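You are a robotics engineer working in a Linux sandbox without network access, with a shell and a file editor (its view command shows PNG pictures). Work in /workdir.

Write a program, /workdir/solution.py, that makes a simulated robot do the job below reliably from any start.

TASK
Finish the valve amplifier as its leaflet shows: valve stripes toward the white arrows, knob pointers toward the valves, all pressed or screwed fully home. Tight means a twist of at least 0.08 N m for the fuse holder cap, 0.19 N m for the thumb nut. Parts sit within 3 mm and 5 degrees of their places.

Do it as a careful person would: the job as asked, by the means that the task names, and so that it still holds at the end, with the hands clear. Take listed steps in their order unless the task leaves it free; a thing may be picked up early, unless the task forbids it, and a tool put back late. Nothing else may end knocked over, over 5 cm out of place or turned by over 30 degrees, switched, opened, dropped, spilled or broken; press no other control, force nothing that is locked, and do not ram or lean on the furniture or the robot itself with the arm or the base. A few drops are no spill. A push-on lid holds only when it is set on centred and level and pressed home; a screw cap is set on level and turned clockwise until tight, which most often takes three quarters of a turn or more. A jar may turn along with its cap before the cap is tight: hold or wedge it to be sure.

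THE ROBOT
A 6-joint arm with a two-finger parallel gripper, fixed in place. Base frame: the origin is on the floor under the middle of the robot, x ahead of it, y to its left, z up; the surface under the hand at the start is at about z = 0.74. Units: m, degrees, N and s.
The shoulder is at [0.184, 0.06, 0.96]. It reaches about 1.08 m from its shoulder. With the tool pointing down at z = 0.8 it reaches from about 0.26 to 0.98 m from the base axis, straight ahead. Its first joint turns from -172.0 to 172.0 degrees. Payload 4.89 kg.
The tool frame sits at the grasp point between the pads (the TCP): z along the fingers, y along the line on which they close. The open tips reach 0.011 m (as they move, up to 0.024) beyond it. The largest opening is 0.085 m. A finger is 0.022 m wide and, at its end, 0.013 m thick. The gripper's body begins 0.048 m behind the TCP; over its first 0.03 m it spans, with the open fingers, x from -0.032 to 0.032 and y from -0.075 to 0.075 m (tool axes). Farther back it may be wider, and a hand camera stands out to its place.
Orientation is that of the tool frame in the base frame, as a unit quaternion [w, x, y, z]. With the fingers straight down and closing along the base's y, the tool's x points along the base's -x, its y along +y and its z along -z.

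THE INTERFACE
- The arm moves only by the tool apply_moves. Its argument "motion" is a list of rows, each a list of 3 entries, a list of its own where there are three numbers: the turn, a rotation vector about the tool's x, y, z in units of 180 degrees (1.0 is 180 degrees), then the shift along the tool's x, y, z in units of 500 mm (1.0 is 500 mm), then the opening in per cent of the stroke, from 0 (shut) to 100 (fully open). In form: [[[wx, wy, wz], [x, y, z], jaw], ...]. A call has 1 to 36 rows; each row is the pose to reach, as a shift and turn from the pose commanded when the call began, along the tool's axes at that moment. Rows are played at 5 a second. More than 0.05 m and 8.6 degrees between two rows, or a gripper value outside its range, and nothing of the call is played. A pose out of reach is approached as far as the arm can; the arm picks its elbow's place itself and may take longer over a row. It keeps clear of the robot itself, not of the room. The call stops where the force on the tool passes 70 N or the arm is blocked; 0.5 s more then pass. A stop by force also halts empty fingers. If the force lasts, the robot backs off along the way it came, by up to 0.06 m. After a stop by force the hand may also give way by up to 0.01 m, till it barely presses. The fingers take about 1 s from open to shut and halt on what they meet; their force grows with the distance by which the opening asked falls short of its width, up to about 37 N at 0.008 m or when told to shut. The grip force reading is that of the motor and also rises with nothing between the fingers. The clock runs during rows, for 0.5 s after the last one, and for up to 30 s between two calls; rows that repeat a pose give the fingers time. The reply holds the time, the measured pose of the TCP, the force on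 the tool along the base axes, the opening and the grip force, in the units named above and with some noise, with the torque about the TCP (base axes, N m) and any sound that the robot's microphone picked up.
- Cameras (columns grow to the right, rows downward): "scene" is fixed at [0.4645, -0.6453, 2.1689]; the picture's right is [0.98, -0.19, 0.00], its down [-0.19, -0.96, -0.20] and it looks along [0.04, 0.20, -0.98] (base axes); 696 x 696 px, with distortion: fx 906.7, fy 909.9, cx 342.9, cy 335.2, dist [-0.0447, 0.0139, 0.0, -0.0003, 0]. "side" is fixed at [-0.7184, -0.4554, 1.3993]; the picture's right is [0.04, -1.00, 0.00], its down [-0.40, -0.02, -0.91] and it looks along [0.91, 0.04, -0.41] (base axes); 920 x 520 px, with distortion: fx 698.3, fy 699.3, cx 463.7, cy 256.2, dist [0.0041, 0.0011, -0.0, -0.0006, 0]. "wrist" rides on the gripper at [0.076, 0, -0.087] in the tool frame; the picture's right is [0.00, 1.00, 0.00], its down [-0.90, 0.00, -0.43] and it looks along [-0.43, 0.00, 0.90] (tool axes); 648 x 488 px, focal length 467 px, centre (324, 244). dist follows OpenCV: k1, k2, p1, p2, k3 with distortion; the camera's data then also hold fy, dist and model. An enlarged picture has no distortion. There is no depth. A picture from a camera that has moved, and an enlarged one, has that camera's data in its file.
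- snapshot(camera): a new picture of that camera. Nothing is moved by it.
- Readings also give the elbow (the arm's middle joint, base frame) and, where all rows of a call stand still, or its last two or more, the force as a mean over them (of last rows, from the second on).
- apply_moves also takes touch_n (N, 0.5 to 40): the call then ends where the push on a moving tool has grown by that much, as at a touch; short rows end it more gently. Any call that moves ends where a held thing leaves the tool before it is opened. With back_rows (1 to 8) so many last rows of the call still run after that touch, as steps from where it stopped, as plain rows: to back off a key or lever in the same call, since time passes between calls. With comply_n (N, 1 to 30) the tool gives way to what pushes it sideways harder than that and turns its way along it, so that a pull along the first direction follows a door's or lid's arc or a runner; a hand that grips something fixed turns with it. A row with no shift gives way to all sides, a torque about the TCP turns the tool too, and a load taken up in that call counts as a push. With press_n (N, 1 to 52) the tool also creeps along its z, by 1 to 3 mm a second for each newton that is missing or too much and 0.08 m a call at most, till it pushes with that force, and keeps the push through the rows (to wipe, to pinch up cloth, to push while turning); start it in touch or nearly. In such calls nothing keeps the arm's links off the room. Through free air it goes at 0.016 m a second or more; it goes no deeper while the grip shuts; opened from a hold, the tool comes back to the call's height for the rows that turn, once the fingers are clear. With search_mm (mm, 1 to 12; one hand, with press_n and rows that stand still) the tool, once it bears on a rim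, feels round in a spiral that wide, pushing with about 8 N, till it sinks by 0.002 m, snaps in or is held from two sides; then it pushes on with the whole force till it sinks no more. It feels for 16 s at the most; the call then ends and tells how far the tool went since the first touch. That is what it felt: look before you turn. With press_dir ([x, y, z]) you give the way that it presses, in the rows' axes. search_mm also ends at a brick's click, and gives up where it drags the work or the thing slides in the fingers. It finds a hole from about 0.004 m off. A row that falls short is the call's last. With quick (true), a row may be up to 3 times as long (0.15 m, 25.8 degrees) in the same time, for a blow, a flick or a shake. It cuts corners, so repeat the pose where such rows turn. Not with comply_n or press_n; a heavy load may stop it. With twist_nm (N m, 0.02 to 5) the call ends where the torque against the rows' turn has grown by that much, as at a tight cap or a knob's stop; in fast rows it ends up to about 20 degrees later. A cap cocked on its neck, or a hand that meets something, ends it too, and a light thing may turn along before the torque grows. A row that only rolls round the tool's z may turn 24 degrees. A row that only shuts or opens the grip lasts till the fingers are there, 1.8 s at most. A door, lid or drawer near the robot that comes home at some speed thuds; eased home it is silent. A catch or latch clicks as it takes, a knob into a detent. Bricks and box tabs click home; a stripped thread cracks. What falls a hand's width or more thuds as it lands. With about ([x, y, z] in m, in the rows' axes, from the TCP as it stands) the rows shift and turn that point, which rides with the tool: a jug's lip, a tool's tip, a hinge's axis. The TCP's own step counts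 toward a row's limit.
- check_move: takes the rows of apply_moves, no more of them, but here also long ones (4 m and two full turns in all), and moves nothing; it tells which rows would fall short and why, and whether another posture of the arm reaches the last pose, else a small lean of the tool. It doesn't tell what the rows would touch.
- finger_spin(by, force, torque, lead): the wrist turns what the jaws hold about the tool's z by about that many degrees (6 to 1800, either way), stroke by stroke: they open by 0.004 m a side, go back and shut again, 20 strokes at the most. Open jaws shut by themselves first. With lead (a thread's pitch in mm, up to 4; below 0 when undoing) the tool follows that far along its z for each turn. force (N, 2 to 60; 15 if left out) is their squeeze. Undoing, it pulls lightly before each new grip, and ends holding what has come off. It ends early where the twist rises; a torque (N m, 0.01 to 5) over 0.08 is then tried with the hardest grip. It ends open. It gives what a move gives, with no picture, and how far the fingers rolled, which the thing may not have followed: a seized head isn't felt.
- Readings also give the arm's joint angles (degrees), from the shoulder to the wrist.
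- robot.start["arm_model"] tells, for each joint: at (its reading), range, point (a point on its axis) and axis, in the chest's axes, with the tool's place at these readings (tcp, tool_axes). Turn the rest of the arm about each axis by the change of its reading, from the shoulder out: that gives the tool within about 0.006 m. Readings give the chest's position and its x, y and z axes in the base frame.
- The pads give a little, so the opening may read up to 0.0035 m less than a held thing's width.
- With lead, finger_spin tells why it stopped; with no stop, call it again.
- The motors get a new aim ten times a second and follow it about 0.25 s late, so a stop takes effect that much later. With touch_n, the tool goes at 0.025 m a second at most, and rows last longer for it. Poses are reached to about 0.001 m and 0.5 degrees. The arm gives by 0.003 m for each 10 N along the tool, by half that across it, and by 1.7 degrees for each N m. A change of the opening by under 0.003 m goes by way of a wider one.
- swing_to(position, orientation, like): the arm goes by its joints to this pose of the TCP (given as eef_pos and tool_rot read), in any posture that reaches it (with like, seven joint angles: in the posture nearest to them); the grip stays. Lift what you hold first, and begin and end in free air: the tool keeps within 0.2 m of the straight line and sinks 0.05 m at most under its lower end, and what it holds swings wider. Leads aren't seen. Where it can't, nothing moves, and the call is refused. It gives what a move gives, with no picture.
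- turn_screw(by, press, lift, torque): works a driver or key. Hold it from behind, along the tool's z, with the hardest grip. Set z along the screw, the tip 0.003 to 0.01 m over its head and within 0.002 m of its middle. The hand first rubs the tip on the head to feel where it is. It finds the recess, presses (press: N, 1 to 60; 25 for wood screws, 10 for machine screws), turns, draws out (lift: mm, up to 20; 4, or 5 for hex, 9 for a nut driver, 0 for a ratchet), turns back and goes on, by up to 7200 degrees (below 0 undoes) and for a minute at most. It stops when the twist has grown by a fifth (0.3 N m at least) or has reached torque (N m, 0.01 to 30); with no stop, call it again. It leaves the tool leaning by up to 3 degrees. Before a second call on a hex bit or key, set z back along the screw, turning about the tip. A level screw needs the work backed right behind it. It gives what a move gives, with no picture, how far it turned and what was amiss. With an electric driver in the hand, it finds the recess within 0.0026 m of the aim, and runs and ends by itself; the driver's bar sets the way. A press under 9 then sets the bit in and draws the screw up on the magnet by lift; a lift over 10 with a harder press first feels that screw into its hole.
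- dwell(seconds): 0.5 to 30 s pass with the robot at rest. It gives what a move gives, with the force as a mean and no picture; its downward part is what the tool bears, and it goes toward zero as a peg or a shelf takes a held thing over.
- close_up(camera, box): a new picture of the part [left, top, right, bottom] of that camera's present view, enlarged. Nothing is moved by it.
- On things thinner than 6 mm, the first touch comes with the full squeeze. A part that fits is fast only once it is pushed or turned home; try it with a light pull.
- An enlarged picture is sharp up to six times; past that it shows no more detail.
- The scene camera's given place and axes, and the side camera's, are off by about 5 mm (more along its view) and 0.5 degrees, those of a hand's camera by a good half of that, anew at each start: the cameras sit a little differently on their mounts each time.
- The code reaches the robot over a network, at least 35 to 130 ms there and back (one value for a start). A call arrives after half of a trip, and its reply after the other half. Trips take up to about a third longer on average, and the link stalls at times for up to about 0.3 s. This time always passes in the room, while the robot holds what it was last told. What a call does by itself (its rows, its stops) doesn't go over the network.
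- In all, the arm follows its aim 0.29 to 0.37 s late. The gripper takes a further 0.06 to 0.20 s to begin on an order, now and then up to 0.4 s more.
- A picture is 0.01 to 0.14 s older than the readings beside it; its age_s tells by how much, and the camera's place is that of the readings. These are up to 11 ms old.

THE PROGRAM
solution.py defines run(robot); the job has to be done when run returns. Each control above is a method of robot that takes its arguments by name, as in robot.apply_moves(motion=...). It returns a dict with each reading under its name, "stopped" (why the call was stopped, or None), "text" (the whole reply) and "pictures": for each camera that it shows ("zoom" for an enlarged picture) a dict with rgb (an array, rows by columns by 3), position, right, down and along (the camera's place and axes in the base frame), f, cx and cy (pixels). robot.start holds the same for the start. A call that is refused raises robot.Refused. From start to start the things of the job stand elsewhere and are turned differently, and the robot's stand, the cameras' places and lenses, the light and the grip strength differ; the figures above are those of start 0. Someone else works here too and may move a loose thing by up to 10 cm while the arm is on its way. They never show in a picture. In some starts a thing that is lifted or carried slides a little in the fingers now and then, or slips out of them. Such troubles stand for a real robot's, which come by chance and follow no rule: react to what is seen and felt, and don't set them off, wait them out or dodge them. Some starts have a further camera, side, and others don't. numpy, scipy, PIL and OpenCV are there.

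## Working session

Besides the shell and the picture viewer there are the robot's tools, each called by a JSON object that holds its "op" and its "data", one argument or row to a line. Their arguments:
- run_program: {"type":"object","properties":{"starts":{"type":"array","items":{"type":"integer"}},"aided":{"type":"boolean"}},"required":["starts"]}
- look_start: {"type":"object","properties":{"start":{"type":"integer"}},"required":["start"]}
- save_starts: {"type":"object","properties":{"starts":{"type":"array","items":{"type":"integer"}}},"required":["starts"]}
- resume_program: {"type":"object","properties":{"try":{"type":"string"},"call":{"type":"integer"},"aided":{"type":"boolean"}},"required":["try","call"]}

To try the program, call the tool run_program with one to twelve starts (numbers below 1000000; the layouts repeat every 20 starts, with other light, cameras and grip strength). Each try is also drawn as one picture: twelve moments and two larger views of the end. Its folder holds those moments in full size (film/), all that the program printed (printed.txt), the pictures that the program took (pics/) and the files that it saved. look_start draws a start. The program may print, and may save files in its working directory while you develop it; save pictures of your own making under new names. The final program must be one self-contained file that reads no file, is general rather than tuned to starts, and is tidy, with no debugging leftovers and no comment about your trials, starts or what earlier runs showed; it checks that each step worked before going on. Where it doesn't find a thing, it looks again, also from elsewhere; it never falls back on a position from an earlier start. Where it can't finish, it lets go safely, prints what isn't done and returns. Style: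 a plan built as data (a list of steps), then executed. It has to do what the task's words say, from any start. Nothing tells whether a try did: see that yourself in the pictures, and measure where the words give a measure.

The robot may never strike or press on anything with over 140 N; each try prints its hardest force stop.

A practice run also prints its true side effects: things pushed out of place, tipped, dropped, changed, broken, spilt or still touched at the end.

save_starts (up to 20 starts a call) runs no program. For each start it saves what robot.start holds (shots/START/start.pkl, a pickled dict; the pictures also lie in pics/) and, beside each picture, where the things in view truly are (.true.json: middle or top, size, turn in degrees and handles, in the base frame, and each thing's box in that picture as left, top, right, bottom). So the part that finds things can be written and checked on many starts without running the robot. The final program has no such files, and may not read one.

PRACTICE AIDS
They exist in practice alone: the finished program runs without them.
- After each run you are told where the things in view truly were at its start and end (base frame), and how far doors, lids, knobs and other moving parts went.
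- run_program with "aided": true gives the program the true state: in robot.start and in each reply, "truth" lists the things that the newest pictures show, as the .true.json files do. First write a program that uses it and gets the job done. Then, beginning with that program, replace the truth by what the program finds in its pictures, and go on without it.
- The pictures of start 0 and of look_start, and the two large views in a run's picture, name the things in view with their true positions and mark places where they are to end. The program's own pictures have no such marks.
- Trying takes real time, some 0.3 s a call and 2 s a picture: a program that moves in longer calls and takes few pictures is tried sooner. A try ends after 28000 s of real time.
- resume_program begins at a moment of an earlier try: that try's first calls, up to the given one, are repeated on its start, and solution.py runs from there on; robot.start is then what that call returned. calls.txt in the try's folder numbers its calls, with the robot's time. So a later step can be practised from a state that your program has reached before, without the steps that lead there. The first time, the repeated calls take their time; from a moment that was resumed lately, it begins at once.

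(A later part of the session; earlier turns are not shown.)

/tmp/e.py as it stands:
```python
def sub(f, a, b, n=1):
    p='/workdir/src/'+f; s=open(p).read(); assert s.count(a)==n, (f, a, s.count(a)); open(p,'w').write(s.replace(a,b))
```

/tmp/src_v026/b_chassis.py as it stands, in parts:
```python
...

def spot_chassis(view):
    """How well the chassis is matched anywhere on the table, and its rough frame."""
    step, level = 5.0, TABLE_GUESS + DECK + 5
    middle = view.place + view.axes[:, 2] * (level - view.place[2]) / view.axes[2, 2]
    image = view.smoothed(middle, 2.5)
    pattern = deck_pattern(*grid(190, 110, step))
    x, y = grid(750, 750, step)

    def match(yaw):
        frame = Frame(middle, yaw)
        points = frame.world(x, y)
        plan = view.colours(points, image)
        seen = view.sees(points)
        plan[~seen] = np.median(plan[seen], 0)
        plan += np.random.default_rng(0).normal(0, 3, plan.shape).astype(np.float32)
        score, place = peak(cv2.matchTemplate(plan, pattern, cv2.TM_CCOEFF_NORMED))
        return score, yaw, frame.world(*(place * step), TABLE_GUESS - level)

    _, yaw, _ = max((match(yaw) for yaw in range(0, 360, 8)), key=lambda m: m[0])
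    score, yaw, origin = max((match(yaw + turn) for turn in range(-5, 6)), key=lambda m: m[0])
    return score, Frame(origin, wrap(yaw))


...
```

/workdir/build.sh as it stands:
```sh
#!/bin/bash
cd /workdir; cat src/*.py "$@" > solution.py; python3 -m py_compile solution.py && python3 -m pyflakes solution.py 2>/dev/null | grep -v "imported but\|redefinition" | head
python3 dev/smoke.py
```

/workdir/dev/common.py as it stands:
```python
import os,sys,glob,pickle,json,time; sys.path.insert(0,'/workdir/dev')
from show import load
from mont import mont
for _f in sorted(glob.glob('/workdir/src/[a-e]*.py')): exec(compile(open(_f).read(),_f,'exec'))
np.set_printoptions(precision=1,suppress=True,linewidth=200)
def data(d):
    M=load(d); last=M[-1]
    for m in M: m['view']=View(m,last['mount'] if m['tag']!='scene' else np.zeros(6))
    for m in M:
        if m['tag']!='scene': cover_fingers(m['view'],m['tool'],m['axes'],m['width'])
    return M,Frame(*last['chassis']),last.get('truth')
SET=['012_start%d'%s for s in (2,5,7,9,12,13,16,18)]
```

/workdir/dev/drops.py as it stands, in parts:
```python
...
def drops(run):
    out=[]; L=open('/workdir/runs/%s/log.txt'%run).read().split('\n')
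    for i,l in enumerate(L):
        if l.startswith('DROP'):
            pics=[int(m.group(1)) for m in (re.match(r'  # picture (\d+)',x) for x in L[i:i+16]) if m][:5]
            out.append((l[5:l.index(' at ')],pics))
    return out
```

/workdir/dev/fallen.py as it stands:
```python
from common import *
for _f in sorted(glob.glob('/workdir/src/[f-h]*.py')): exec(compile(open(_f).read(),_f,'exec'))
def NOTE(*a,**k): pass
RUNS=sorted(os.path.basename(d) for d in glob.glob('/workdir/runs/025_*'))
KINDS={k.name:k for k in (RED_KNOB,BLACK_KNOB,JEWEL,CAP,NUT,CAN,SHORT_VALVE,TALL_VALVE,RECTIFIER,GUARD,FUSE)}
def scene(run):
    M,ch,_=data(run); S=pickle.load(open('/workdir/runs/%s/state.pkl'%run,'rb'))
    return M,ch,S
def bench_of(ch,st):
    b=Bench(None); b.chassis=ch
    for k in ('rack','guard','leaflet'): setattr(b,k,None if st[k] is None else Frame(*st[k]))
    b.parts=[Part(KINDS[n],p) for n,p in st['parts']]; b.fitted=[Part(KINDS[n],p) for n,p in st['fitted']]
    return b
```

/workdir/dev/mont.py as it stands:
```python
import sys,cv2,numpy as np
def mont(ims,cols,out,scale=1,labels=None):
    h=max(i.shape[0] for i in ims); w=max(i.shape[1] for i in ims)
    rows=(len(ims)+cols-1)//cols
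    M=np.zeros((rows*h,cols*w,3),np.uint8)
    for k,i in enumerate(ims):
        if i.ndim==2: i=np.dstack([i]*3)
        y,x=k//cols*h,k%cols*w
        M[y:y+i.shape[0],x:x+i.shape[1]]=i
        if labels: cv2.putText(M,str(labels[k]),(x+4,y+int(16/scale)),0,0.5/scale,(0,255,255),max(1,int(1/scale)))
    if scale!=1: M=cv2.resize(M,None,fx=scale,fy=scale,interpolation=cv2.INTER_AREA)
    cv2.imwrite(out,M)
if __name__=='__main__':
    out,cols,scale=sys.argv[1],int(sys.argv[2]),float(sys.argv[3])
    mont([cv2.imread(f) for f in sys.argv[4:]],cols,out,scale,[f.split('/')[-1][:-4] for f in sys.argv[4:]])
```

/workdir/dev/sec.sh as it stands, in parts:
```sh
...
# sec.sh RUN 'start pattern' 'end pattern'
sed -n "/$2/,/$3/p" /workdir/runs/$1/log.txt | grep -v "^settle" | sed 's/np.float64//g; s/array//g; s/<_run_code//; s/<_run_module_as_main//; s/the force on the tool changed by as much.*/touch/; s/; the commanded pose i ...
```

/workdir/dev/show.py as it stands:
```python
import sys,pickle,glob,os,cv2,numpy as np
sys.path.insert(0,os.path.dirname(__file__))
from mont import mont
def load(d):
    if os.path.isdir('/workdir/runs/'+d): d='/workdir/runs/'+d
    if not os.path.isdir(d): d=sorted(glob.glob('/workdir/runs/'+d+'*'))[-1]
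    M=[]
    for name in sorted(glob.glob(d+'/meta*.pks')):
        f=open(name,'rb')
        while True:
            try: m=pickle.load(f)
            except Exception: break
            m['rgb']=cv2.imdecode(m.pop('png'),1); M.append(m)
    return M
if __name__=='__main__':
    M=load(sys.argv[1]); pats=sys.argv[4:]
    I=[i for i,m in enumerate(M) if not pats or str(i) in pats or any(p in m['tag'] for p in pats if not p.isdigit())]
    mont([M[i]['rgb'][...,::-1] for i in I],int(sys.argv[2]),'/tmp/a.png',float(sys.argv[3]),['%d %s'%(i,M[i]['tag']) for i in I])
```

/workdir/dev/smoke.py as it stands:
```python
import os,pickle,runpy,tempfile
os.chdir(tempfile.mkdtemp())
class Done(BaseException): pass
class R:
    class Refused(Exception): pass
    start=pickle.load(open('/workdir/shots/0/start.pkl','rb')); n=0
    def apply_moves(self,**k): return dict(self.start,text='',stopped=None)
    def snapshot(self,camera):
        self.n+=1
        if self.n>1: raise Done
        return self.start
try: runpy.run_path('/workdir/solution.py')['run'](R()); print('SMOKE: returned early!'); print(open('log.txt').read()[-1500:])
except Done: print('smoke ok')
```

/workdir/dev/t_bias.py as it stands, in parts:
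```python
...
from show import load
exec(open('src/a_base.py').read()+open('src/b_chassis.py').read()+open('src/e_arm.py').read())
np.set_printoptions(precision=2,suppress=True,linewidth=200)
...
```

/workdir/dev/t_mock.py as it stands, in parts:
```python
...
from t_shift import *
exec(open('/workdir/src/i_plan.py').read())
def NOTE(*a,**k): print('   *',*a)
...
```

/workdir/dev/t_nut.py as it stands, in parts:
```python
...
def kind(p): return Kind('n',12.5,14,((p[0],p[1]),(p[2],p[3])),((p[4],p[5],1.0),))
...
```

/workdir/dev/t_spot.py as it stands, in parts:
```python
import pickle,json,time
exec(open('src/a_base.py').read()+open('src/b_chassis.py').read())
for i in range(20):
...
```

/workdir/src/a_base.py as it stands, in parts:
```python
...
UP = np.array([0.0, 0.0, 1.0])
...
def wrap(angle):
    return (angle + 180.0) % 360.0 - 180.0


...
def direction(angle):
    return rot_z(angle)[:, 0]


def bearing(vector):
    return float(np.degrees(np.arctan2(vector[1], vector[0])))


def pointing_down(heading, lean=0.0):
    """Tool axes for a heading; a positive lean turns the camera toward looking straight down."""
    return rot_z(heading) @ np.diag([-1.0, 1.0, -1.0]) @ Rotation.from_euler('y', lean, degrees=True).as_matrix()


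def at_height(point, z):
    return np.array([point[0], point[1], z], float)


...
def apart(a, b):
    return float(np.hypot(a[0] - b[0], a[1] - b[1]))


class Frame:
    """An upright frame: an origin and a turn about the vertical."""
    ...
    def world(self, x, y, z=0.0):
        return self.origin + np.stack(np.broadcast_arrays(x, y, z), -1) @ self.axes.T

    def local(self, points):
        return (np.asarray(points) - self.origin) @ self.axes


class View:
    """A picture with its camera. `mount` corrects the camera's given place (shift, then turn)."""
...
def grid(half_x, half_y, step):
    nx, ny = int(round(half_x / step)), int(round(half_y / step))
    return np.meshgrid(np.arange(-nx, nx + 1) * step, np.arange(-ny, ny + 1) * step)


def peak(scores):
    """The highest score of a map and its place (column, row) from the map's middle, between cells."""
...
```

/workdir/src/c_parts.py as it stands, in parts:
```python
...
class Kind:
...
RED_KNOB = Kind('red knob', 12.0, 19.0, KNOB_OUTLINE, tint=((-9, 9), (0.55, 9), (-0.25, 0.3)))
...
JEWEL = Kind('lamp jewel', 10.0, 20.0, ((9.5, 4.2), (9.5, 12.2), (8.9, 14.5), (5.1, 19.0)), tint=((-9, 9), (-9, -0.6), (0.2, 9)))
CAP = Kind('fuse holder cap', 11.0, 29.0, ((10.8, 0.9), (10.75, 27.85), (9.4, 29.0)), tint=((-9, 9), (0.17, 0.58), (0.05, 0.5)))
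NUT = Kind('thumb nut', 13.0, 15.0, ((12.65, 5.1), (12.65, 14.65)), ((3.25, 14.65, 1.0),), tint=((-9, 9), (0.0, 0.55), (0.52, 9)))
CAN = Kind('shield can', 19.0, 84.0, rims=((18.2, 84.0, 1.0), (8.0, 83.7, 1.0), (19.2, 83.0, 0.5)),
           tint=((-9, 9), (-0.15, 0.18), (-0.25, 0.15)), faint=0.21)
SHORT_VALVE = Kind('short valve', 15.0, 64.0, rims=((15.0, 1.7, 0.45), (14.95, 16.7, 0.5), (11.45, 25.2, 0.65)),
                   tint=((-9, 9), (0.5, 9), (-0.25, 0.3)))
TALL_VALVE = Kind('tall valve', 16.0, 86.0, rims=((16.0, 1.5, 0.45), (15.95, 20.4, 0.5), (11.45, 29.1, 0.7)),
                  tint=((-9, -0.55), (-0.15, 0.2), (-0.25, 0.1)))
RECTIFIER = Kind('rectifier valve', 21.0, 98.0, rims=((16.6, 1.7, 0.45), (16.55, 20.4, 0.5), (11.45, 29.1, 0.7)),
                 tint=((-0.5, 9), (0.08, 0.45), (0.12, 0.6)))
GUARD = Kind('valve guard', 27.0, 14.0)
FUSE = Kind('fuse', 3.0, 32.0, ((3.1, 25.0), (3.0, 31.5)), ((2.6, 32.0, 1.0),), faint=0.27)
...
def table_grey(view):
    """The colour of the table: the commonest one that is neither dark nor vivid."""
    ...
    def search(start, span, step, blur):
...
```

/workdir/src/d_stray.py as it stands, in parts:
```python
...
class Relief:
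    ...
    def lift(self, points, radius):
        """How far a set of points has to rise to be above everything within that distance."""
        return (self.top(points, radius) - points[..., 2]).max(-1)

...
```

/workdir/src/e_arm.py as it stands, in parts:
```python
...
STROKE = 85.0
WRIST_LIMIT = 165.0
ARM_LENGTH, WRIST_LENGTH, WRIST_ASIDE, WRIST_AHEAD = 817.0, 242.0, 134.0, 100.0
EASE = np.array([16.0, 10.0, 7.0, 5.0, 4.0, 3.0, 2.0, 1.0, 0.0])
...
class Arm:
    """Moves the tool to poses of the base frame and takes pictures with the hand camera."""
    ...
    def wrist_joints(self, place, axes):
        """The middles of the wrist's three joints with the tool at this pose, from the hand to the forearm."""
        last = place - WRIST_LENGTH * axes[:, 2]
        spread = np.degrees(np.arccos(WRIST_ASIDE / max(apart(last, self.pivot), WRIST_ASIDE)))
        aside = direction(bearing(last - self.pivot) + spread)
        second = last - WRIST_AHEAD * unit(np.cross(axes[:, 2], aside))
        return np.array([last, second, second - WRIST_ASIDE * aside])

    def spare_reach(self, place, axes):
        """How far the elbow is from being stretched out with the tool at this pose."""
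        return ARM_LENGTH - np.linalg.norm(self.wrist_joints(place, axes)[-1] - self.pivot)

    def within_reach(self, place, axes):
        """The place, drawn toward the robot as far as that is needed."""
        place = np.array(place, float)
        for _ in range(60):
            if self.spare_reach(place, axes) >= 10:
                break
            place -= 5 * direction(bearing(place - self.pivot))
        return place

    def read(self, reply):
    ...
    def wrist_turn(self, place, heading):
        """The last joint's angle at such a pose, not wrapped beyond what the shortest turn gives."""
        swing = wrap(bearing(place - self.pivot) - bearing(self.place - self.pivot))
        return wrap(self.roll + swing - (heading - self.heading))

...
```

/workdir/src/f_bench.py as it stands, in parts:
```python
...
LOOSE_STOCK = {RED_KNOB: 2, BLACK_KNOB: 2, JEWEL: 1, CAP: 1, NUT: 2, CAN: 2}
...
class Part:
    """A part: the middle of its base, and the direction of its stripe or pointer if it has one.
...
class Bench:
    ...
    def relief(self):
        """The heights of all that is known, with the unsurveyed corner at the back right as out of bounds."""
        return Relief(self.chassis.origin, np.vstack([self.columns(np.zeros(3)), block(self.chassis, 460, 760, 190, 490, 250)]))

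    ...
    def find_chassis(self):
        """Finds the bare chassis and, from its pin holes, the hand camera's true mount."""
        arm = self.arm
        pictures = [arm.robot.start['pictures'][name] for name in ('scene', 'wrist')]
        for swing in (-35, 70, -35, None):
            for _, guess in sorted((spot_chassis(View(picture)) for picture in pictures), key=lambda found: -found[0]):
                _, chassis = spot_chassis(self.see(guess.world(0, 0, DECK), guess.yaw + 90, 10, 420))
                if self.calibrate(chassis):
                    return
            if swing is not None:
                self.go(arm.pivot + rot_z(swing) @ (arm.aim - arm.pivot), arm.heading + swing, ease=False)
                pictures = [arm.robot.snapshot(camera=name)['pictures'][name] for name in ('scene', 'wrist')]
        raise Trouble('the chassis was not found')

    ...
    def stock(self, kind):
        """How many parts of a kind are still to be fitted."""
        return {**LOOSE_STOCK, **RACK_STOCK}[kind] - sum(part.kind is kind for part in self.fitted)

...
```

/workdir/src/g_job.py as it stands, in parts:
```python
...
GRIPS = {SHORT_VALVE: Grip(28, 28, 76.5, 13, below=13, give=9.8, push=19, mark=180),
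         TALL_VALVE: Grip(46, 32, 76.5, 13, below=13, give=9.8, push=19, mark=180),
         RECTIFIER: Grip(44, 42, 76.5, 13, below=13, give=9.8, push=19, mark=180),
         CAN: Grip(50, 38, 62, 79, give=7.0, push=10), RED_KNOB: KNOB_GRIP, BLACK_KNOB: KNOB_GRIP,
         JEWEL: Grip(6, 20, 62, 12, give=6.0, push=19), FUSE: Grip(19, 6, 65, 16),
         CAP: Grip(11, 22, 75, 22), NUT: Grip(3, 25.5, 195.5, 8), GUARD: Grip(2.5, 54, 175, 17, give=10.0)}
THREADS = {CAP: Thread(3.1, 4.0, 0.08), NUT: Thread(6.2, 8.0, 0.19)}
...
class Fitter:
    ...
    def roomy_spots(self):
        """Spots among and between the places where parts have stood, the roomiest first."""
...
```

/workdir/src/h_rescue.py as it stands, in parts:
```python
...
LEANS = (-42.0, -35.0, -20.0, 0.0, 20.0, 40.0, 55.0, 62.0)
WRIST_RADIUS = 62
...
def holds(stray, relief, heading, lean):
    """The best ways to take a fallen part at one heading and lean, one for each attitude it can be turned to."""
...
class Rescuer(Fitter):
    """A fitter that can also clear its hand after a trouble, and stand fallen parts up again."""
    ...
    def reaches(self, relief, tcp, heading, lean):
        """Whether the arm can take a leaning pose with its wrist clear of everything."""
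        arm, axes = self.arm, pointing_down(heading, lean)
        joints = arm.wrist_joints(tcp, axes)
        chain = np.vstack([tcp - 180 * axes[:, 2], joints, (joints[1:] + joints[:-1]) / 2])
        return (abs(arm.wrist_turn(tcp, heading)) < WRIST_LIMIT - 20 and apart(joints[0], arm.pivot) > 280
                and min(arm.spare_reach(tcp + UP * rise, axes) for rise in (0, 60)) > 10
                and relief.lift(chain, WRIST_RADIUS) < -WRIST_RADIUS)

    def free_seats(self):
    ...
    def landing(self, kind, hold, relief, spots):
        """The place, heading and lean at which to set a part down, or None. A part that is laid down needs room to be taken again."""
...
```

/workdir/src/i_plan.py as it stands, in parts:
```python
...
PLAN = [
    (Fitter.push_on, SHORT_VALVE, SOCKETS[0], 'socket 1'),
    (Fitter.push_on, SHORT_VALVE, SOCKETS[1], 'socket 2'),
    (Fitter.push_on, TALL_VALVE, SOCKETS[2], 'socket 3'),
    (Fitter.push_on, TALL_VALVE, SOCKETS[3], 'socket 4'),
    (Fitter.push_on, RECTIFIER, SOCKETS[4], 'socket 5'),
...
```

```bash
cd /workdir; cut -c1-260 runs/028_start122/log.txt | head -8; python3 - <<'EOF'
import pickle,numpy as np
for s in range(0,20):
    st=pickle.load(open('shots/%d/start.pkl'%s,'rb')); print(s,np.round(st['eef_pos'],2),st['joint angles'],np.round(st['chest position'],2)) if s in (0,2,3,5) else 0
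print(st['arm_model'])
EOF
grep -n "would meet\|can't take" runs/028_*/log.txt | grep -v '!!\|Trouble' | cut -c10-200
```

```text
__init__<__init__ t 0.0 [ 249.8 -434.5 1023.9] h 0.0 F [ 0.4 -0.2  0.7] Tz 0.04 w 85.3 0.1 
travel<go<face t 15.1 [ 134.5 -103.2 1106.4] h -138.6 F [ 0.4 -0.4  0.2] Tz -0.01 w 85.3 0.1 ["out of reach, approached as far as the arm can: row 20 (row 20: the arm can't take that pose from this posture; short by 0.008 m a"]
Traceback (most recent call last):
  File "solution.py", line 2195, in run
    try: _run(robot)
         ~~~~^^^^^^^
  File "solution.py", line 2180, in run
    f = Rescuer(robot); f.bench.survey(); out = []
0 [ 0.4  -0.4   1.05] [-64.3, 4.1, 0.0, 99.5, 103.6, 90.0, -64.3] [-0.    0.    0.96]
2 [ 0.56 -0.04  1.06] [-20.7, -0.1, 0.0, 102.0, 101.9, 90.0, -20.6] [0.   0.   0.96]
3 [ 0.43 -0.06  1.02] [-30.2, -17.7, 0.0, 123.5, 105.7, 90.0, -30.2] [-0.    0.    0.96]
5 [ 0.42 -0.18  1.02] [-45.5, -13.3, 0.0, 120.2, 107.0, 90.1, -45.5] [-0.    0.    0.96]
{'at': [-76.94, -10.25, 0.0, 107.77, 97.52, 90.0, -76.94], 'range': [[-170.0, 170.0], [-95.0, 112.0], [0.0, 0.0], [2.0, 164.0], [-66.0, 273.0], [-170.0, 170.0], [-175.0, 175.0]], 'point': [[0.06, 0.0, 0.0], [0.1944, 0.0312, 0.0], [0.1944, 0.0312, 0.0], [0.0497, 0.0752, 0.4182], [0.1375, -0.3034, 0.3669], [0.2612, -0.2747, 0.3669], [0.2838, -0.3721, 0.2669]], 'axis': [[0.0, 0.0, 1.0], [0.9742, 0.2259, 0.0], [0.0, 0.0, 0.0], [0.9742, 0.2259, 0.0], [-0.9742, -0.2259, 0.0], [-0.2259, 0.9742, 0.0], [0.0, 0.0, -1.0]], 'slides': [False, False, False, False, False, False, False], 'tcp': [0.2838, -0.3721, 0.1249], 'tool_axes': [[-1.0, 0.0001, 0.0], [0.0001, 1.0, 0.0], [0.0, 0.0, -1.0]]}
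start120/log.txt:1174:travel<go<face t 1738.9 [ 465.9 -218.9  243.5] h 79.6 F [-0.2 -0.2  0.1] Tz -0.03 w 84.5 0.1 ["out of reach, approached as far as the arm can: row 6 (row 6: the arm woul
start120/log.txt:1224:travel<go<face t 1805.7 [ 462.5 -221.3  244.6] h 78.6 F [ 0.1 -1.   0.1] Tz 0.01 w 84.5 0.1 ["out of reach, approached as far as the arm can: row 6 (row 6: the arm would
start120/log.txt:1285:travel<go<face t 1903.0 [ 462.1 -221.7  244.9] h 78.0 F [-0.2 -0.3 -0.2] Tz 0.01 w 84.5 0.1 ["out of reach, approached as far as the arm can: row 6 (row 6: the arm would
start120/log.txt:1346:travel<go<face t 1999.1 [ 464.4 -220.1  247. ] h 77.9 F [-0.4  0.5 -0.2] Tz 0.0 w 84.5 0.0 ["out of reach, approached as far as the arm can: row 6 (row 6: the arm would 
start120/log.txt:1407:travel<go<face t 2093.8 [ 462.2 -222.6  243.6] h 77.1 F [ 0.2 -0.3  0.4] Tz -0.02 w 84.5 0.2 ["out of reach, approached as far as the arm can: row 7 (row 7: the arm woul
start121/log.txt:470:travel<go<face t 788.8 [ 501.6 -261.4  249.5] h -66.2 F [0.1 0.4 0.2] Tz 0.03 w 85.4 0.0 ["out of reach, approached as far as the arm can: row 21 (row 21: the arm would m
start121/log.txt:481:travel<go<withdraw t 790.8 [ 501.8 -260.7  274.6] h -66.3 F [ 0.1 -0.9 -0.3] Tz 0.01 w 85.4 0.0 ["out of reach, approached as far as the arm can: row 2 (row 2: the arm wo
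start122/log.txt:2:travel<go<face t 15.1 [ 134.5 -103.2 1106.4] h -138.6 F [ 0.4 -0.4  0.2] Tz -0.01 w 85.3 0.1 ["out of reach, approached as far as the arm can: row 20 (row 20: the arm can't
start125/log.txt:407:travel<go<face t 536.9 [ 470.8 -225.2  244.7] h -0.5 F [ 0.5  0.9 -0.3] Tz 0.0 w 84.9 0.0 ["out of reach, approached as far as the arm can: row 29 (row 29: the arm would 
start125/log.txt:429:travel<go<face t 575.5 [ 471.6 -224.7  244.4] h 0.7 F [-0.3  0.  -0.2] Tz -0.03 w 84.9 0.0 ["out of reach, approached as far as the arm can: row 29 (row 29: the arm would
start125/log.txt:433:travel<go<withdraw t 577.3 [ 471.8 -224.8  245.6] h 0.6 F [-0.4  0.  -0.6] Tz -0.02 w 84.9 0.0 ["out of reach, approached as far as the arm can: row 1 (row 1: the arm wou
start125/log.txt:483:travel<go<face t 652.1 [ 467.3 -224.8  246.8] h 4.4 F [-0.8 -0.1  0.4] Tz 0.0 w 84.9 0.1 ["out of reach, approached as far as the arm can: row 30 (row 30: the arm would m
start125/log.txt:505:travel<go<face t 689.1 [ 470.1 -223.1  245.5] h -0.5 F [-0.7 -0.1  0.4] Tz -0.03 w 84.9 0.1 ["out of reach, approached as far as the arm can: row 29 (row 29: the arm woul
start125/log.txt:527:travel<go<face t 726.1 [ 472.4 -224.8  245.5] h -4.3 F [0.2 0.7 0.4] Tz 0.0 w 84.9 0.1 ["out of reach, approached as far as the arm can: row 29 (row 29: the arm would mee
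start125/log.txt:549:travel<go<face t 762.1 [ 469.9 -224.8  244.3] h 1.1 F [ 0.3 -0.2  0. ] Tz 0.05 w 84.9 0.1 ["out of reach, approached as far as the arm can: row 29 (row 29: the arm would 
start125/log.txt:560:travel<go<withdraw t 763.9 [ 471.1 -225.2  254.3] h 1.0 F [ 0.  -0.9 -0.3] Tz 0.0 w 84.9 0.0 ["out of reach, approached as far as the arm can: row 1 (row 1: the arm would
start128/log.txt:1262:travel<go<face t 1817.4 [ 391.3 -165.2  246. ] h 55.8 F [-0.4 -0.4  0.3] Tz -0.01 w 85.2 0.0 ["out of reach, approached as far as the arm can: row 10 (row 10: the arm wo
start128/log.txt:1266:travel<go<withdraw t 1819.3 [ 391.1 -165.1  246.1] h 55.8 F [ 0.  -0.1 -0.2] Tz 0.01 w 85.2 0.1 ["out of reach, approached as far as the arm can: row 1 (row 1: the arm w
start128/log.txt:1277:travel<go<withdraw t 1821.1 [ 391.1 -165.1  246.1] h 55.8 F [ 0.1  0.5 -0.5] Tz -0.01 w 85.2 0.2 ["out of reach, approached as far as the arm can: row 1 (row 1: the arm 
start128/log.txt:1306:travel<go<withdraw t 1822.9 [ 391.1 -165.1  246.1] h 55.8 F [-0.1  0.1 -0.1] Tz -0.01 w 85.2 0.0 ["out of reach, approached as far as the arm can: row 1 (row 1: the arm 
```

```bash
cd /workdir; ls runs/028_start122/ runs/028_start122/pics | head -20; cat > dev/x_limit.py <<'EOF'

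def FORCE(kind): return False
def run(robot):
    arm = Arm(robot); out = []
    def check(poses):
        rows = [[list(Rotation.from_matrix(arm.aim_axes.T @ a).as_rotvec() / np.pi), list(arm.aim_axes.T @ (p - arm.aim) / 500.0), 100] for p, a in poses]
        return robot.check_move(motion=rows)['text']
    for z in (770, 870, 990, 1150):
        for r in (330, 420, 520, 640, 760):
            B = np.arange(-66, -126, -2.0)
            poses = [(at_height(arm.pivot + r * direction(b), z), pointing_down(b + 40)) for b in B]
            t = check(poses); out.append((z, r, t))
    for z in (770, 870, 990, 1150):
        for b in (-80, -45, -10, 30):
            Rr = np.arange(440, 130, -10.0)
            t = check([(at_height(arm.pivot + r * direction(b), z), pointing_down(b)) for r in Rr]); out.append((z, b, t))
    pickle.dump(out, open('limit.pkl', 'wb'))
EOF
./build.sh dev/dbg.py dev/x_limit.py 2>&1 | tail -3
```

```text
runs/028_start122/:
calls.txt
film
film.png
log.txt
pics
printed.txt
solution.py

runs/028_start122/pics:
000_scene.json
000_scene.png
000_side.json
000_side.png
000_wrist.json
000_wrist.png
    return robot.check_move(motion=rows)['text']
           ^^^^^^^^^^^^^^^^
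AttributeError: 'R' object has no attribute 'check_move'
```

{"op": "run_program", "data": {
  "starts": [122],
  "aided": true
}}

```text
start 122: the program ran to its end; ended at 2 s after 36 calls; force stops 0; side effects: none; picture: runs/029_start122/film.png
truly, at the start (base frame, m): amplifier chassis middle [0.474, -0.365, 0.841], turned -151.0 degrees; fuse middle [0.659, -0.169, 0.76], turned -134.0 degrees; valve guard middle [0.804, -0.163, 0.747], turned -37.0 degrees; short preamp valve middle [0.696, -0.205, 0.785], turned -119.0 degrees; valve shield can middle [0.398, -0.66, 0.782], turned -134.0 degrees; short preamp valve middle [0.777, -0.283, 0.785], turned -154.0 degrees; valve shield can middle [0.339, -0.711, 0.782], turned -118.0 degrees; tall power valve middle [0.737, -0.244, 0.796], turned -159.0 degrees; tall power valve middle [0.858, -0.36, 0.796], turned -124.0 degrees; bulbous rectifier valve middle [0.817, -0.321, 0.802], turned -104.0 degrees; pointer knob middle [0.219, -0.449, 0.749], turned -126.0 degrees; pointer knob middle [0.176, -0.477, 0.749], turned 171.0 degrees; pointer knob middle [0.266, -0.5, 0.749], turned -149.0 degrees; pointer knob middle [0.169, -0.542, 0.749], turned -108.0 degrees; lamp jewel middle [0.241, -0.536, 0.75], turned -116.0 degrees; fuse holder cap middle [0.28, -0.583, 0.755], turned -122.0 degrees
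truly, at the end (base frame, m): amplifier chassis middle [0.474, -0.365, 0.841], turned -151.0 degrees; fuse middle [0.659, -0.169, 0.76], turned -134.0 degrees; valve guard middle [0.804, -0.163, 0.747], turned -37.0 degrees; short preamp valve middle [0.696, -0.205, 0.785], turned -119.0 degrees; valve shield can middle [0.398, -0.66, 0.782], turned -134.0 degrees; short preamp valve middle [0.777, -0.283, 0.785], turned -154.0 degrees; valve shield can middle [0.339, -0.711, 0.782], turned -118.0 degrees; tall power valve middle [0.737, -0.244, 0.796], turned -159.0 degrees; tall power valve middle [0.858, -0.36, 0.796], turned -124.0 degrees; bulbous rectifier valve middle [0.817, -0.321, 0.802], turned -104.0 degrees; pointer knob middle [0.219, -0.449, 0.749], turned -126.0 degrees; pointer knob middle [0.176, -0.477, 0.749], turned 171.0 degrees; pointer knob middle [0.266, -0.5, 0.749], turned -149.0 degrees; pointer knob middle [0.169, -0.542, 0.749], turned -108.0 degrees; lamp jewel middle [0.241, -0.536, 0.75], turned -116.0 degrees; fuse holder cap middle [0.28, -0.583, 0.755], turned -122.0 degrees
```

```bash
cd /workdir/dev; cat > /tmp/q.py <<'EOF'
import sys,re; sys.path.insert(0,'/workdir/dev')
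from fallen import *
out=pickle.load(open('/workdir/runs/029_start122/limit.pkl','rb')); print(out[3][2][:420])
for i,(z,a,t) in enumerate(out):
    m=re.search(r'row (\d+): ([^;]*)',t)
    if not m: print(z,a,'ok',end=' | '); continue
    k=int(m.group(1))-1
    if i<20: b=-66-2*k; print(z,'r',a,'j1 %.0f'%(b-np.degrees(np.arcsin(134/a))),m.group(2)[8:22],end=' | ')
    else: print(z,'b',a,'r',440-10*k,m.group(2)[8:22],end=' | ')
print()
for run in ['028_start122']:
  for cam in ('scene','wrist','side'):
    p=json.load(open('/workdir/runs/%s/pics/000_%s.json'%(run,cam))); p['rgb']=cv2.imread('/workdir/runs/%s/pics/000_%s.png'%(run,cam))[...,::-1].copy()
    s,f=spot_chassis(View(p)); print(cam,'%.2f'%s,f.origin,f.yaw)
mont([cv2.resize(cv2.imread('/workdir/runs/028_start122/pics/000_%s.png'%c),(600,500)) for c in ('scene','wrist')],2,'/tmp/m.png',1.0,['',''])
EOF
python3 /tmp/q.py
```

```text
would fall short: row 20, 21, 22, 23, 24, 25, 26, 27, 28, 29, 30 (row 20: the arm would meet the robot's body; short by 0.02 m and 2.0 degrees; no clear posture reaches the last pose from here)
770 r 330 j1 -108 would meet the | 770 r 420 j1 -113 would meet the | 770 r 520 j1 -111 would meet the | 770 r 640 j1 -116 would meet the | 770 r 760 j1 -132 would meet the | 870 r 330 j1 -110 would meet the | 870 r 420 j1 -111 would meet the | 870 r 520 j1 -115 would meet the | 870 r 640 j1 -112 would meet the | 870 r 760 j1 -120 would meet the | 990 r 330 j1 -110 would meet the | 990 r 420 j1 -109 would meet the | 990 r 520 j1 -115 would meet the | 990 r 640 j1 -110 would meet the | 990 r 760 j1 -116 would meet the | 1150 r 330 j1 -110 would meet the | 1150 r 420 j1 -109 would meet the | 1150 r 520 j1 -117 would meet the | 1150 r 640 j1 -110 would meet the | 1150 r 760 j1 -116 would meet the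 | 770 b -80 r 280 would meet the | 770 b -45 r 280 would meet the | 770 b -10 r 280 would meet the | 770 b 30 r 280 would meet the | 870 b -80 r 190 would meet the | 870 b -45 r 190 would meet the | 870 b -10 r 190 would meet the | 870 b 30 r 190 would meet the | 990 b -80 r 180 would meet the | 990 b -45 r 180 would meet the | 990 b -10 r 180 would meet the | 990 b 30 r 180 would meet the | 1150 -80 ok | 1150 -45 ok | 1150 -10 ok | 1150 30 ok | 
scene 0.66 [ 54.3 -25.9 740. ] 97.0
wrist 0.60 [ 483.5 -367.4  740. ] -156.0
side 0.75 [ 472.4 -365.1  740. ] -150.0
```

View /tmp/m.png

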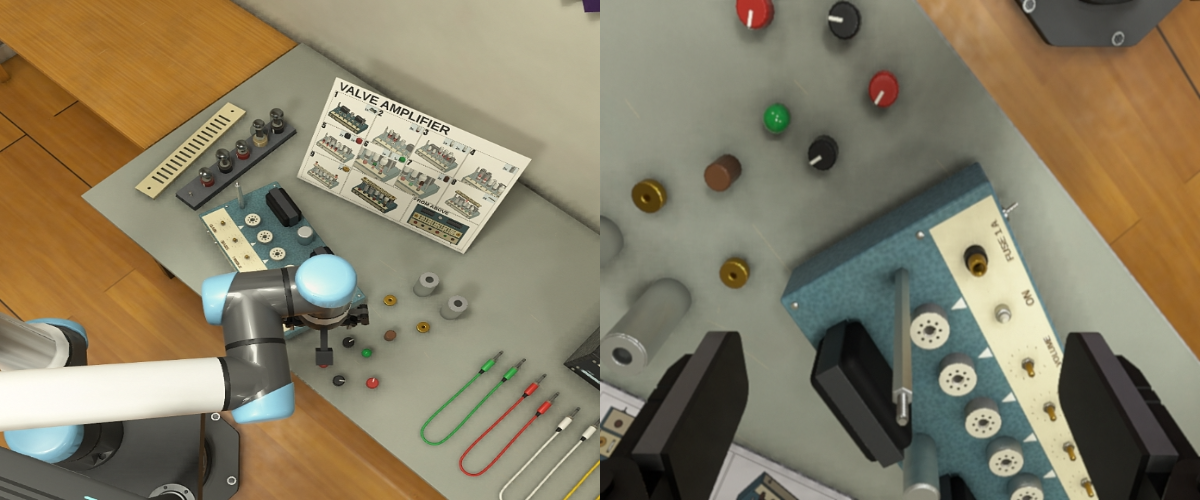

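```bash
cd /workdir; cat > /tmp/ed1.py <<'EOF'
exec(open('/tmp/e.py').read())
sub('e_arm.py', "WRIST_LIMIT = 165.0\n", "WRIST_LIMIT, SWING_LIMIT, INNER_REACH = 165.0, 103.0, 300.0\n")
sub('e_arm.py', '''        """The place, drawn toward the robot as far as that is needed."""
        place = np.array(place, float)
        for _ in range(60):
            if self.spare_reach(place, axes) >= 10:
                break
            place -= 5 * direction(bearing(place - self.pivot))
        return place
''', '''        """The place, shifted as far as is needed to keep the elbow bent and the arm off the robot's body."""
        place = np.array(place, float)
        for _ in range(100):
            last, second, first = self.wrist_joints(place, axes)
            outward, swing = bearing(last - self.pivot), wrap(bearing(second - first) - 90.0)
            if self.spare_reach(place, axes) < 10:
                place -= 5 * direction(outward)
            elif apart(last, self.pivot) < INNER_REACH:
                place += 5 * direction(outward)
            elif abs(swing) > SWING_LIMIT:
                place -= 5 * np.sign(swing) * direction(outward + 90.0)
            else:
                break
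        return place
''')
sub('h_rescue.py', '''        return (abs(arm.wrist_turn(tcp, heading)) < WRIST_LIMIT - 20 and apart(joints[0], arm.pivot) > 280
                and min(arm.spare_reach(tcp + UP * rise, axes) for rise in (0, 60)) > 10
                and relief.lift(chain, WRIST_RADIUS) < -WRIST_RADIUS)
''', '''        return (abs(arm.wrist_turn(tcp, heading)) < WRIST_LIMIT - 20 and relief.lift(chain, WRIST_RADIUS) < -WRIST_RADIUS
                and all(apart(arm.within_reach(tcp + UP * rise, axes), tcp) < 1 for rise in (0, 60)))
''')
sub('b_chassis.py', '''def spot_chassis(view):
    """How well the chassis is matched anywhere on the table, and its rough frame."""''', '''def spot_chassis(view):
    """How well the chassis is matched anywhere within the arm's reach, and its rough frame."""''')
sub('b_chassis.py', '''        score, place = peak(cv2.matchTemplate(plan, pattern, cv2.TM_CCOEFF_NORMED))
        return score, yaw''', '''        middles = frame.world(*grid(750 - 190, 750 - 110, step))
        reachable = abs(np.hypot(middles[..., 0], middles[..., 1]) - 650) < 300
        score, place = peak(cv2.matchTemplate(plan, pattern, cv2.TM_CCOEFF_NORMED) * reachable)
        return score, yaw''')
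sub('f_bench.py', "pictures = [arm.robot.start['pictures'][name] for name in ('scene', 'wrist')]", "cameras, pictures = zip(*arm.robot.start['pictures'].items())")
sub('f_bench.py', "['pictures'][name] for name in ('scene', 'wrist')]", "['pictures'][name] for name in cameras]")
EOF
python3 /tmp/ed1.py; cat > dev/lg.sh <<'EOF'
#!/bin/bash
# lg.sh run from to : compact log
sed -n "$2,$3p" /workdir/runs/$1/log.txt | grep -v "# picture.*\(changes\|see\)\|^travel<go<\(face\|changes\)" | sed 's/ Tz [-0-9.]*//; s/  */ /g; s/<[a-z_]*<[a-z_]* t / /; s/ t [0-9.]* / /' | cut -c1-${4:-170}
EOF
chmod +x dev/lg.sh; grep -n '!!' runs/028_start121/log.txt | head -2; n=$(grep -n '!!' runs/028_start121/log.txt | head -1 | cut -d: -f1); dev/lg.sh 028_start121 $((n-26)) $((n+50))
```

```text
239:  * !! the rectifier valve does not sit straight in the fingers
322:  * !! there is no room to take the fallen rectifier valve
 * gap tall valve 0.71 [-0. -0. -0.7] 0.89 -0.35 | truth [-0. 0.1] top 0.2 yaw -128.0 tilt 0
 * == rectifier valve 0
travel 288.7 [-235.2 130.9 166.4] h 60.3 F [ 0. -0.6 -0.2] w 54.3 0.1 
 # picture 41 look_at<inspect<take<push_on
 * inspect rectifier valve 0.53 [0.4 0.2 0. ] | truth [ 0.3 -0.6] top 0.0 yaw -103.0 tilt 0
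 * mark 0.39 166.81 167.09
 * way 4.68 79.95
travel 292.8 [-236.5 132. 153.8] h 80.0 F [ 0.5 -0.7 0. ] w 54.3 0.0 
 # picture 42 look_at<inspect<grasp<take
 * inspect rectifier valve 0.56 [-0.3 -0.2 0. ] | truth [ 0.6 -0.4] top 0.0 yaw -103.0 tilt 0
 * mark 0.38 165.99 166.81
settle 293.9 [-235.6 132.9 152.9] h 80.0 F [-0.7 -0.1 0.3] w 54.3 0.0 
settle 294.8 [-234.8 133.1 153. ] h 80.0 F [-0.7 0.7 0.3] w 54.3 0.0 
settle 295.7 [-235.8 133.7 152.9] h 80.0 F [-0.5 0. -0.4] w 54.3 0.1 
feel 300.0 [-235.6 133.2 86.3] h 80.0 F [0.2 0.5 0.3] w 54.3 0.0 
set_jaw 301.6 [-235.7 133.3 86.5] h 80.0 F [ 0.1 -0.2 0.8] w 40.3 21.9 
 # picture 43 look_at<measure_hold<grasp<take
 * hold rectifier valve 0.56 [ -0.5 -0. -66.5] [0.3 0.4 0. ] | truth [-0.2 -1.1] top 0.0 yaw -103.0 tilt 0
 * mark 0.37 124.34 124.16
move 303.6 [-235.7 133.6 118.9] h 80.0 F [ 0.4 -0.1 -0.4] w 40.3 21.4 
travel 307.8 [105. 0.6 300. ] h 55.6 F [ 1.3 0.1 -0.2] w 40.6 21.6 
 # picture 44 check_chassis<set_on<set_on<push_on
 * panel 0.71 [-0.1 -0.1 0. ]
travel 311.0 [103.7 1.5 179.4] h 55.6 F [ 1.2 0.4 -0.8] w 40.6 21.3 
 # picture 45 look_at<measure_hold<follow_slide<set_on
 * hold rectifier valve 0.32 [ -0.2 0.4 -66.5] [0.9 1.7 2.1] | truth [ 1.4 -1.5] top -2.0 yaw -126.0 tilt 16
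 * !! the rectifier valve does not sit straight in the fingers
 * == rectifier valve 1
move 314.7 [104.3 0.8 209.6] h 55.6 F [-0.2 -0.9 -0.1] w 40.6 21.3 
travel 320.2 [-235.3 132.2 125.6] h 80.0 F [-0.8 -0.3 -1.1] w 40.6 21.7 
settle 321.1 [-234.3 133.2 125.9] h 80.0 F [ 0.5 0.3 -0.2] w 40.6 21.6 
settle 322.1 [-236. 133.8 125.8] h 80.0 F [ 0.1 -0.6 0.1] w 40.6 21.3 
feel 328.0 [-235.2 133.8 101.9] h 80.0 F [-0.1 -0.9 0.1] w 40.6 21.9 ["stopped in row 27: the force on the tool changed by as much as was asked; the commanded pose now li
feel 329.4 [-235.2 133.4 101.8] h 80.0 F [0. 0.8 0.2] w 40.6 22.6 ["stopped in row 4: the force on the tool changed by as much as was asked; the commanded pose now lies o
 * lowered rectifier valve 15.30 
search 339.1 [-237.5 129.5 92.1] h 81.0 F [ 0.3 -0.5 0.9] w 40.6 21.8 ['the tool went since the first touch: [-0.0016, 0.0042, -0.0097]', 'stopped in row 2: it sank and b
 * searched [-2.2 4.4 5.6] 
set_jaw 340.6 [-237.6 129.5 92.1] h 81.0 F [-0.3 -0.3 0.7] w 54.4 0.1 
move 344.3 [-237.9 129.8 157.2] h 81.0 F [-0.4 -0.6 -0.2] w 54.4 0.0 
travel 346.4 [-236.7 128.9 273.7] h 81.0 F [-0.2 0.3 -0.6] w 54.4 0.0 
set_jaw 348.0 [-236.7 128.9 273.7] h 81.0 F [0.9 0.5 0.4] w 85.4 0.2 
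 * panel 0.71 [ 0.1 -0.1 0. ]
 * rack 0.81
 * rack 0.81
 * rack 0.82
```

```bash
cd /workdir; grep -h -c "hold .*truth" runs/0[12]*/log.txt | paste -sd+ | bc; grep "hold .*truth.* tilt \([3-9]\|[0-9][0-9]\+\)$" runs/0[12]*/log.txt | sed 's/runs.//; s/.log.txt: *\* hold//; s/  */ /g' | cut -c1-150; n=$(grep -n '!!' runs/028_start130/log.txt | head -1 | cut -d: -f1); grep -n '\* \(!!\|locate\|shift\|==.*can\)\|truth [a-z]' runs/028_start130/log.txt | sed 's/np.float64//g; s/  */ /g; s/\(\.[0-9]\)[0-9]*/\1/g' | cut -c1-230 | head -36; cd dev; python3 -c "
from show import *
M=load('028_start121'); mont([M[i]['rgb'][...,::-1] for i in (43,45)],2,'/tmp/m.png',0.7,['43','45'])"
```

```text
013_start3 black knob 0.57 [ -0. 0.3 -32.1] [ 1.7 0. -3.8] | truth [-1.5 0.1] top 2.7 yaw -95.0 tilt 3
014_start3 fuse 0.54 [ -1.1 -0.3 -45.8] [-2.9 -0. -3.1] | truth [2.6 1.8] top 3.1 yaw -52.0 tilt 4
015_start2 fuse holder cap 0.43 [ -2.3 -0.2 -43.2] [1. 0.3 0. ] | truth [-1.8 0.7] top 1.9 yaw 105.0 tilt 7
015_start6 fuse holder cap 0.73 [ -0.5 -0.5 -42.5] [-0.2 0.6 0. ] | truth [-0.1 0.1] top 2.0 yaw 148.0 tilt 10
022_start10 rectifier valve 0.39 [ 0.2 -0.1 -65.7] [ 0.6 1.6 -0. ] | truth [-0.6 0.1] top 2.6 yaw -141.0 tilt 3
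022_start11 short valve 0.57 [ -0.7 -0. -52.6] [-0.1 -0.1 -1.2] | truth [0.4 1.4] top 3.2 yaw -137.0 tilt 3
028_start121 rectifier valve 0.32 [ -0.2 0.4 -66.5] [0.9 1.7 2.1] | truth [ 1.4 -1.5] top -2.0 yaw -126.0 tilt 16
028_start123 short valve 0.55 [ 0.4 -0.3 -52.3] [2.3 0.1 4.3] | truth [2.1 0.9] top -2.9 yaw -95.0 tilt 3
028_start123 rectifier valve 0.40 [ -0.1 0.4 -66.9] [1.9 1.7 3.6] | truth [-1.1 -0.4] top 1.8 yaw -101.0 tilt 4
259: * == shield can 0
274: * !! the part slipped out of the fingers
275: * == shield can 1
354: * locate shield can 0.5 [402. 168. 16.] [395.3 150.1 18.3] 90.3 None
355: truth valve shield can [409.1 189.6 18.9] tilt 90 | middle [408.1 190.1 18.1]
356: * shift {'worth': (16.5), 'tcp': array([ 297.2, -734.4, 768.5]), 'heading': (-65.5), 'lean': -20.0, 'release': (-20.3), 'foot': array([ 4.8, 0. , -29.3]), 'upright': False} [347. 49. 0.] 0.0
383: * locate shield can 0.6 [347. 49. 19.] [348.3 6.4 19.2] 90.4 None
384: truth valve shield can [348.7 48.6 18.9] tilt 90 | middle [348.1 48.4 18.9]
385: * shift {'worth': (17.6), 'tcp': array([ 248.3, -593.4, 770. ]), 'heading': (-47.4), 'lean': 0.0, 'release': (-0.4), 'foot': array([ 0.1, 0. , -29.9]), 'upright': False} [347. 49. 0.] 0.0
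406: * locate shield can 0.6 [347. 49. 19.] [346.4 8. 19.3] 90.5 None
407: truth valve shield can [347.2 49.9 18.9] tilt 90 | middle [346.4 50. 19. ]
408: * shift {'worth': (17.6), 'tcp': array([ 250.6, -593.5, 770. ]), 'heading': (-47.8), 'lean': 0.0, 'release': (-0.5), 'foot': array([ 0.1, 0. , -29.9]), 'upright': False} [347. 49. 0.] 0.0
433: * locate shield can 0.6 [347. 49. 19.] [348.1 6.9 19. ] 90.0 None
434: truth valve shield can [348.7 48.6 18.9] tilt 90 | middle [347.8 48.9 19. ]
435: * shift {'worth': (17.6), 'tcp': array([ 248.8, -593.6, 770. ]), 'heading': (-47.3), 'lean': 0.0, 'release': (-0.0), 'foot': array([ 0. , 0. , -29.9]), 'upright': False} [347. 49. 0.] 0.0
455: * locate shield can 0.6 [347. 49. 19.] [346.6 7. 19.1] 90.1 None
456: truth valve shield can [347.3 48.5 18.9] tilt 90 | middle [346.5 49. 19. ]
457: * shift {'worth': (17.6), 'tcp': array([ 249.9, -592.8, 770. ]), 'heading': (-47.6), 'lean': 0.0, 'release': (-0.1), 'foot': array([ 0. , 0. , -29.9]), 'upright': False} [347. 49. 0.] 0.0
477: * locate shield can 0.6 [347. 49. 19.] [346.9 7.3 19.1] 90.2 None
478: truth valve shield can [348. 49.3 18.9] tilt 90 | middle [346.8 49.3 18.9]
479: * shift {'worth': (17.6), 'tcp': array([ 249.9, -593.3, 770. ]), 'heading': (-47.5), 'lean': 0.0, 'release': (-0.2), 'foot': array([ 0. , 0. , -29.9]), 'upright': False} [347. 49. 0.] 0.0
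495: * !! the shield can is not where it was seen
496: * == shield can 2
575: * locate shield can 0.2 [-252. 128. 36.] [-268.4 106.8 40.1] 106.2 None
585: * locate shield can 0.6 [336. 44. 16.] [346.1 6.9 18.9] 89.6 None
586: truth valve shield can [346.5 49.2 18.9] tilt 90 | middle [345.9 48.9 19.2]
587: * shift {'worth': (17.6), 'tcp': array([ 250.2, -592.4, 770.3]), 'heading': (-47.5), 'lean': 0.0, 'release': (0.3), 'foot': array([ -0.1, 0. , -29.9]), 'upright': False} [347. 49. 0.] 0.0
610: * locate shield can 0.6 [347. 49. 19.] [346.7 7.4 19.1] 90.3 None
611: truth valve shield can [347.2 49.9 18.9] tilt 90 | middle [346.5 49.4 18.8]
612: * shift {'worth': (17.6), 'tcp': array([ 250.2, -593.1, 769.9]), 'heading': (-47.4), 'lean': 0.0, 'release': (-0.3), 'foot': array([ 0.1, 0. , -29.9]), 'upright': False} [347. 49. 0.] 0.0
634: * locate shield can 0.6 [347. 49. 19.] [348.2 6.5 19.2] 90.4 None
635: truth valve shield can [348.7 48.6 18.9] tilt 90 | middle [348.1 48.5 18.9]
636: * shift {'worth': (17.6), 'tcp': array([ 248.4, -593.5, 769.9]), 'heading': (-47.6), 'lean': 0.0, 'release': (-0.4), 'foot': array([ 0.1, 0. , -29.9]), 'upright': False} [347. 49. 0.] 0.0
661: * locate shield can 0.6 [347. 49. 19.] [343.5 7.2 19.2] 90.2 None
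662: truth valve shield can [344.4 49.8 18.9] tilt 90 | middle [343.6 49.2 19. ]
663: * shift {'worth': (17.6), 'tcp': array([ 252.2, -591. , 770. ]), 'heading': (-47.8), 'lean': 0.0, 'release': (-0.2), 'foot': array([ 0.1, 0. , -29.9]), 'upright': False} [347. 49. 0.] 0.0bash: bc: command not found
```

View /tmp/m.png

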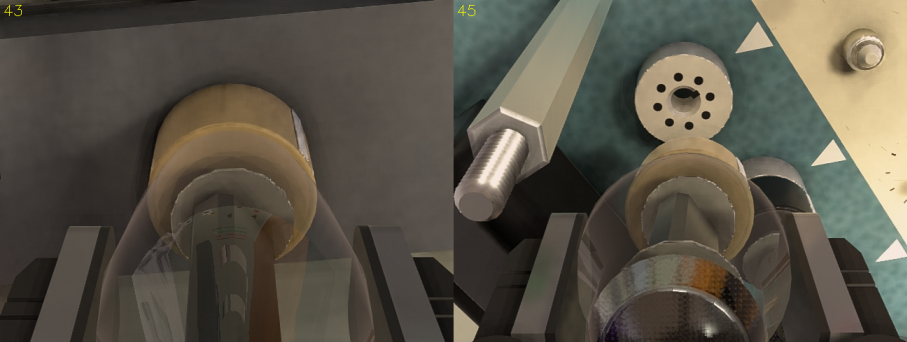

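```bash
cd /workdir/dev; cat > replay.py <<'EOF'
from fallen import *
import re
NAME={'short preamp valve':SHORT_VALVE,'tall power valve':TALL_VALVE,'bulbous rectifier valve':RECTIFIER,'valve shield can':CAN,'pointer knob':RED_KNOB,'lamp jewel':JEWEL,'fuse holder cap':CAP,'thumb nut':NUT,'fuse':FUSE,'valve guard':GUARD}
class R: pass
def replay(run,line):
    """a rescuer with the bench as it about was at a line of the log"""
    L=open('/workdir/runs/%s/log.txt'%run).read().split('\n'); M,ch,_=data(run)
    num=lambda s:[float(x) for x in re.findall(r'-?\d+\.?\d*',s)]
    r=R(); r.start=pickle.load(open('/workdir/shots/0/start.pkl','rb')); f=Rescuer(r); b=f.bench; b.chassis=ch
    l=num([x for x in L if '* leaflet' in x][0]); b.leaflet=Frame(ch.world(*l[1:4]),ch.yaw+l[4]); b.rack=Frame(ch.world(-270,40),ch.yaw+90)
    done=[x for x in L[:line] if re.match(r'  \* == .* 0$',x)]
    exec(open('/workdir/src/i_plan.py').read(),globals())
    for _,k,spot,_ in PLAN[:len(done)-1]: b.fitted.append(Part(k,np.array([*spot,GRIPS[k].seat-(THREADS[k].depth if k in THREADS else 0)])))
    for k in LOOSE_STOCK:
        x=[x for x in L if x.startswith('  * %s [('%k.name)][0]; v=num(x.replace('float64',''))
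        for j in range(len(v)//3):
            p=ch.world(*v[3*j+1:3*j+3]); (b.parts.append(Part(k,p)) if j<b.stock(k)-(k is PLAN[len(done)-1][1]) else b.vacated.append(p))
    b.grey=table_grey(M[10]['view'])
    return f,M,ch,L
EOF
cat > /tmp/q.py <<'EOF'
import sys; sys.path.insert(0,'/workdir/dev')
from replay import *
f,M,ch,L=replay('028_start130',406); relief=f.bench.relief()
stray=Part(CAN,ch.world(346.4,8,19.3),axis=ch.axes@[0,1,0]); print([(p.kind.name,ch.local(p.base)[:2]) for p in f.bench.parts])
for h in bearing(stray.axis)+np.array([0,180]):
    for lean in LEANS:
        for hold in holds(stray,relief,h,lean):
            ax=pointing_down(h,lean)
            if hold.upright: print('%d %d -> %d worth %.1f'%(h,lean,hold.release,hold.worth),f.reaches(relief,hold.tcp,h,lean),'roll %d'%f.arm.wrist_turn(hold.tcp,h),'shift %d'%apart(f.arm.within_reach(hold.tcp,ax),hold.tcp),ch.local(f.arm.wrist_joints(hold.tcp,ax)).ravel(),f.landing(CAN,hold,relief,f.roomy_spots()[:15]) is not None)
EOF
python3 /tmp/q.py
```

```text
[('red knob', array([248.,  18.])), ('red knob', array([222., -42.])), ('black knob', array([209., 119.])), ('black knob', array([303., -47.])), ('lamp jewel', array([166., 170.])), ('fuse holder cap', array([266., 136.])), ('thumb nut', array([136., 212.])), ('thumb nut', array([260., 250.])), ('shield can', array([392., 145.]))]
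132 -42 -> 48 worth 23.7 True roll 140 shift 0 [346.4 197.2 215.4 307.  128.9 276.9 423.1  61.9 276.9] True
132 -35 -> 55 worth 28.9 True roll 140 shift 0 [346.4 180.  226.4 302.7 106.4 278.  418.   38.  278. ] True
```

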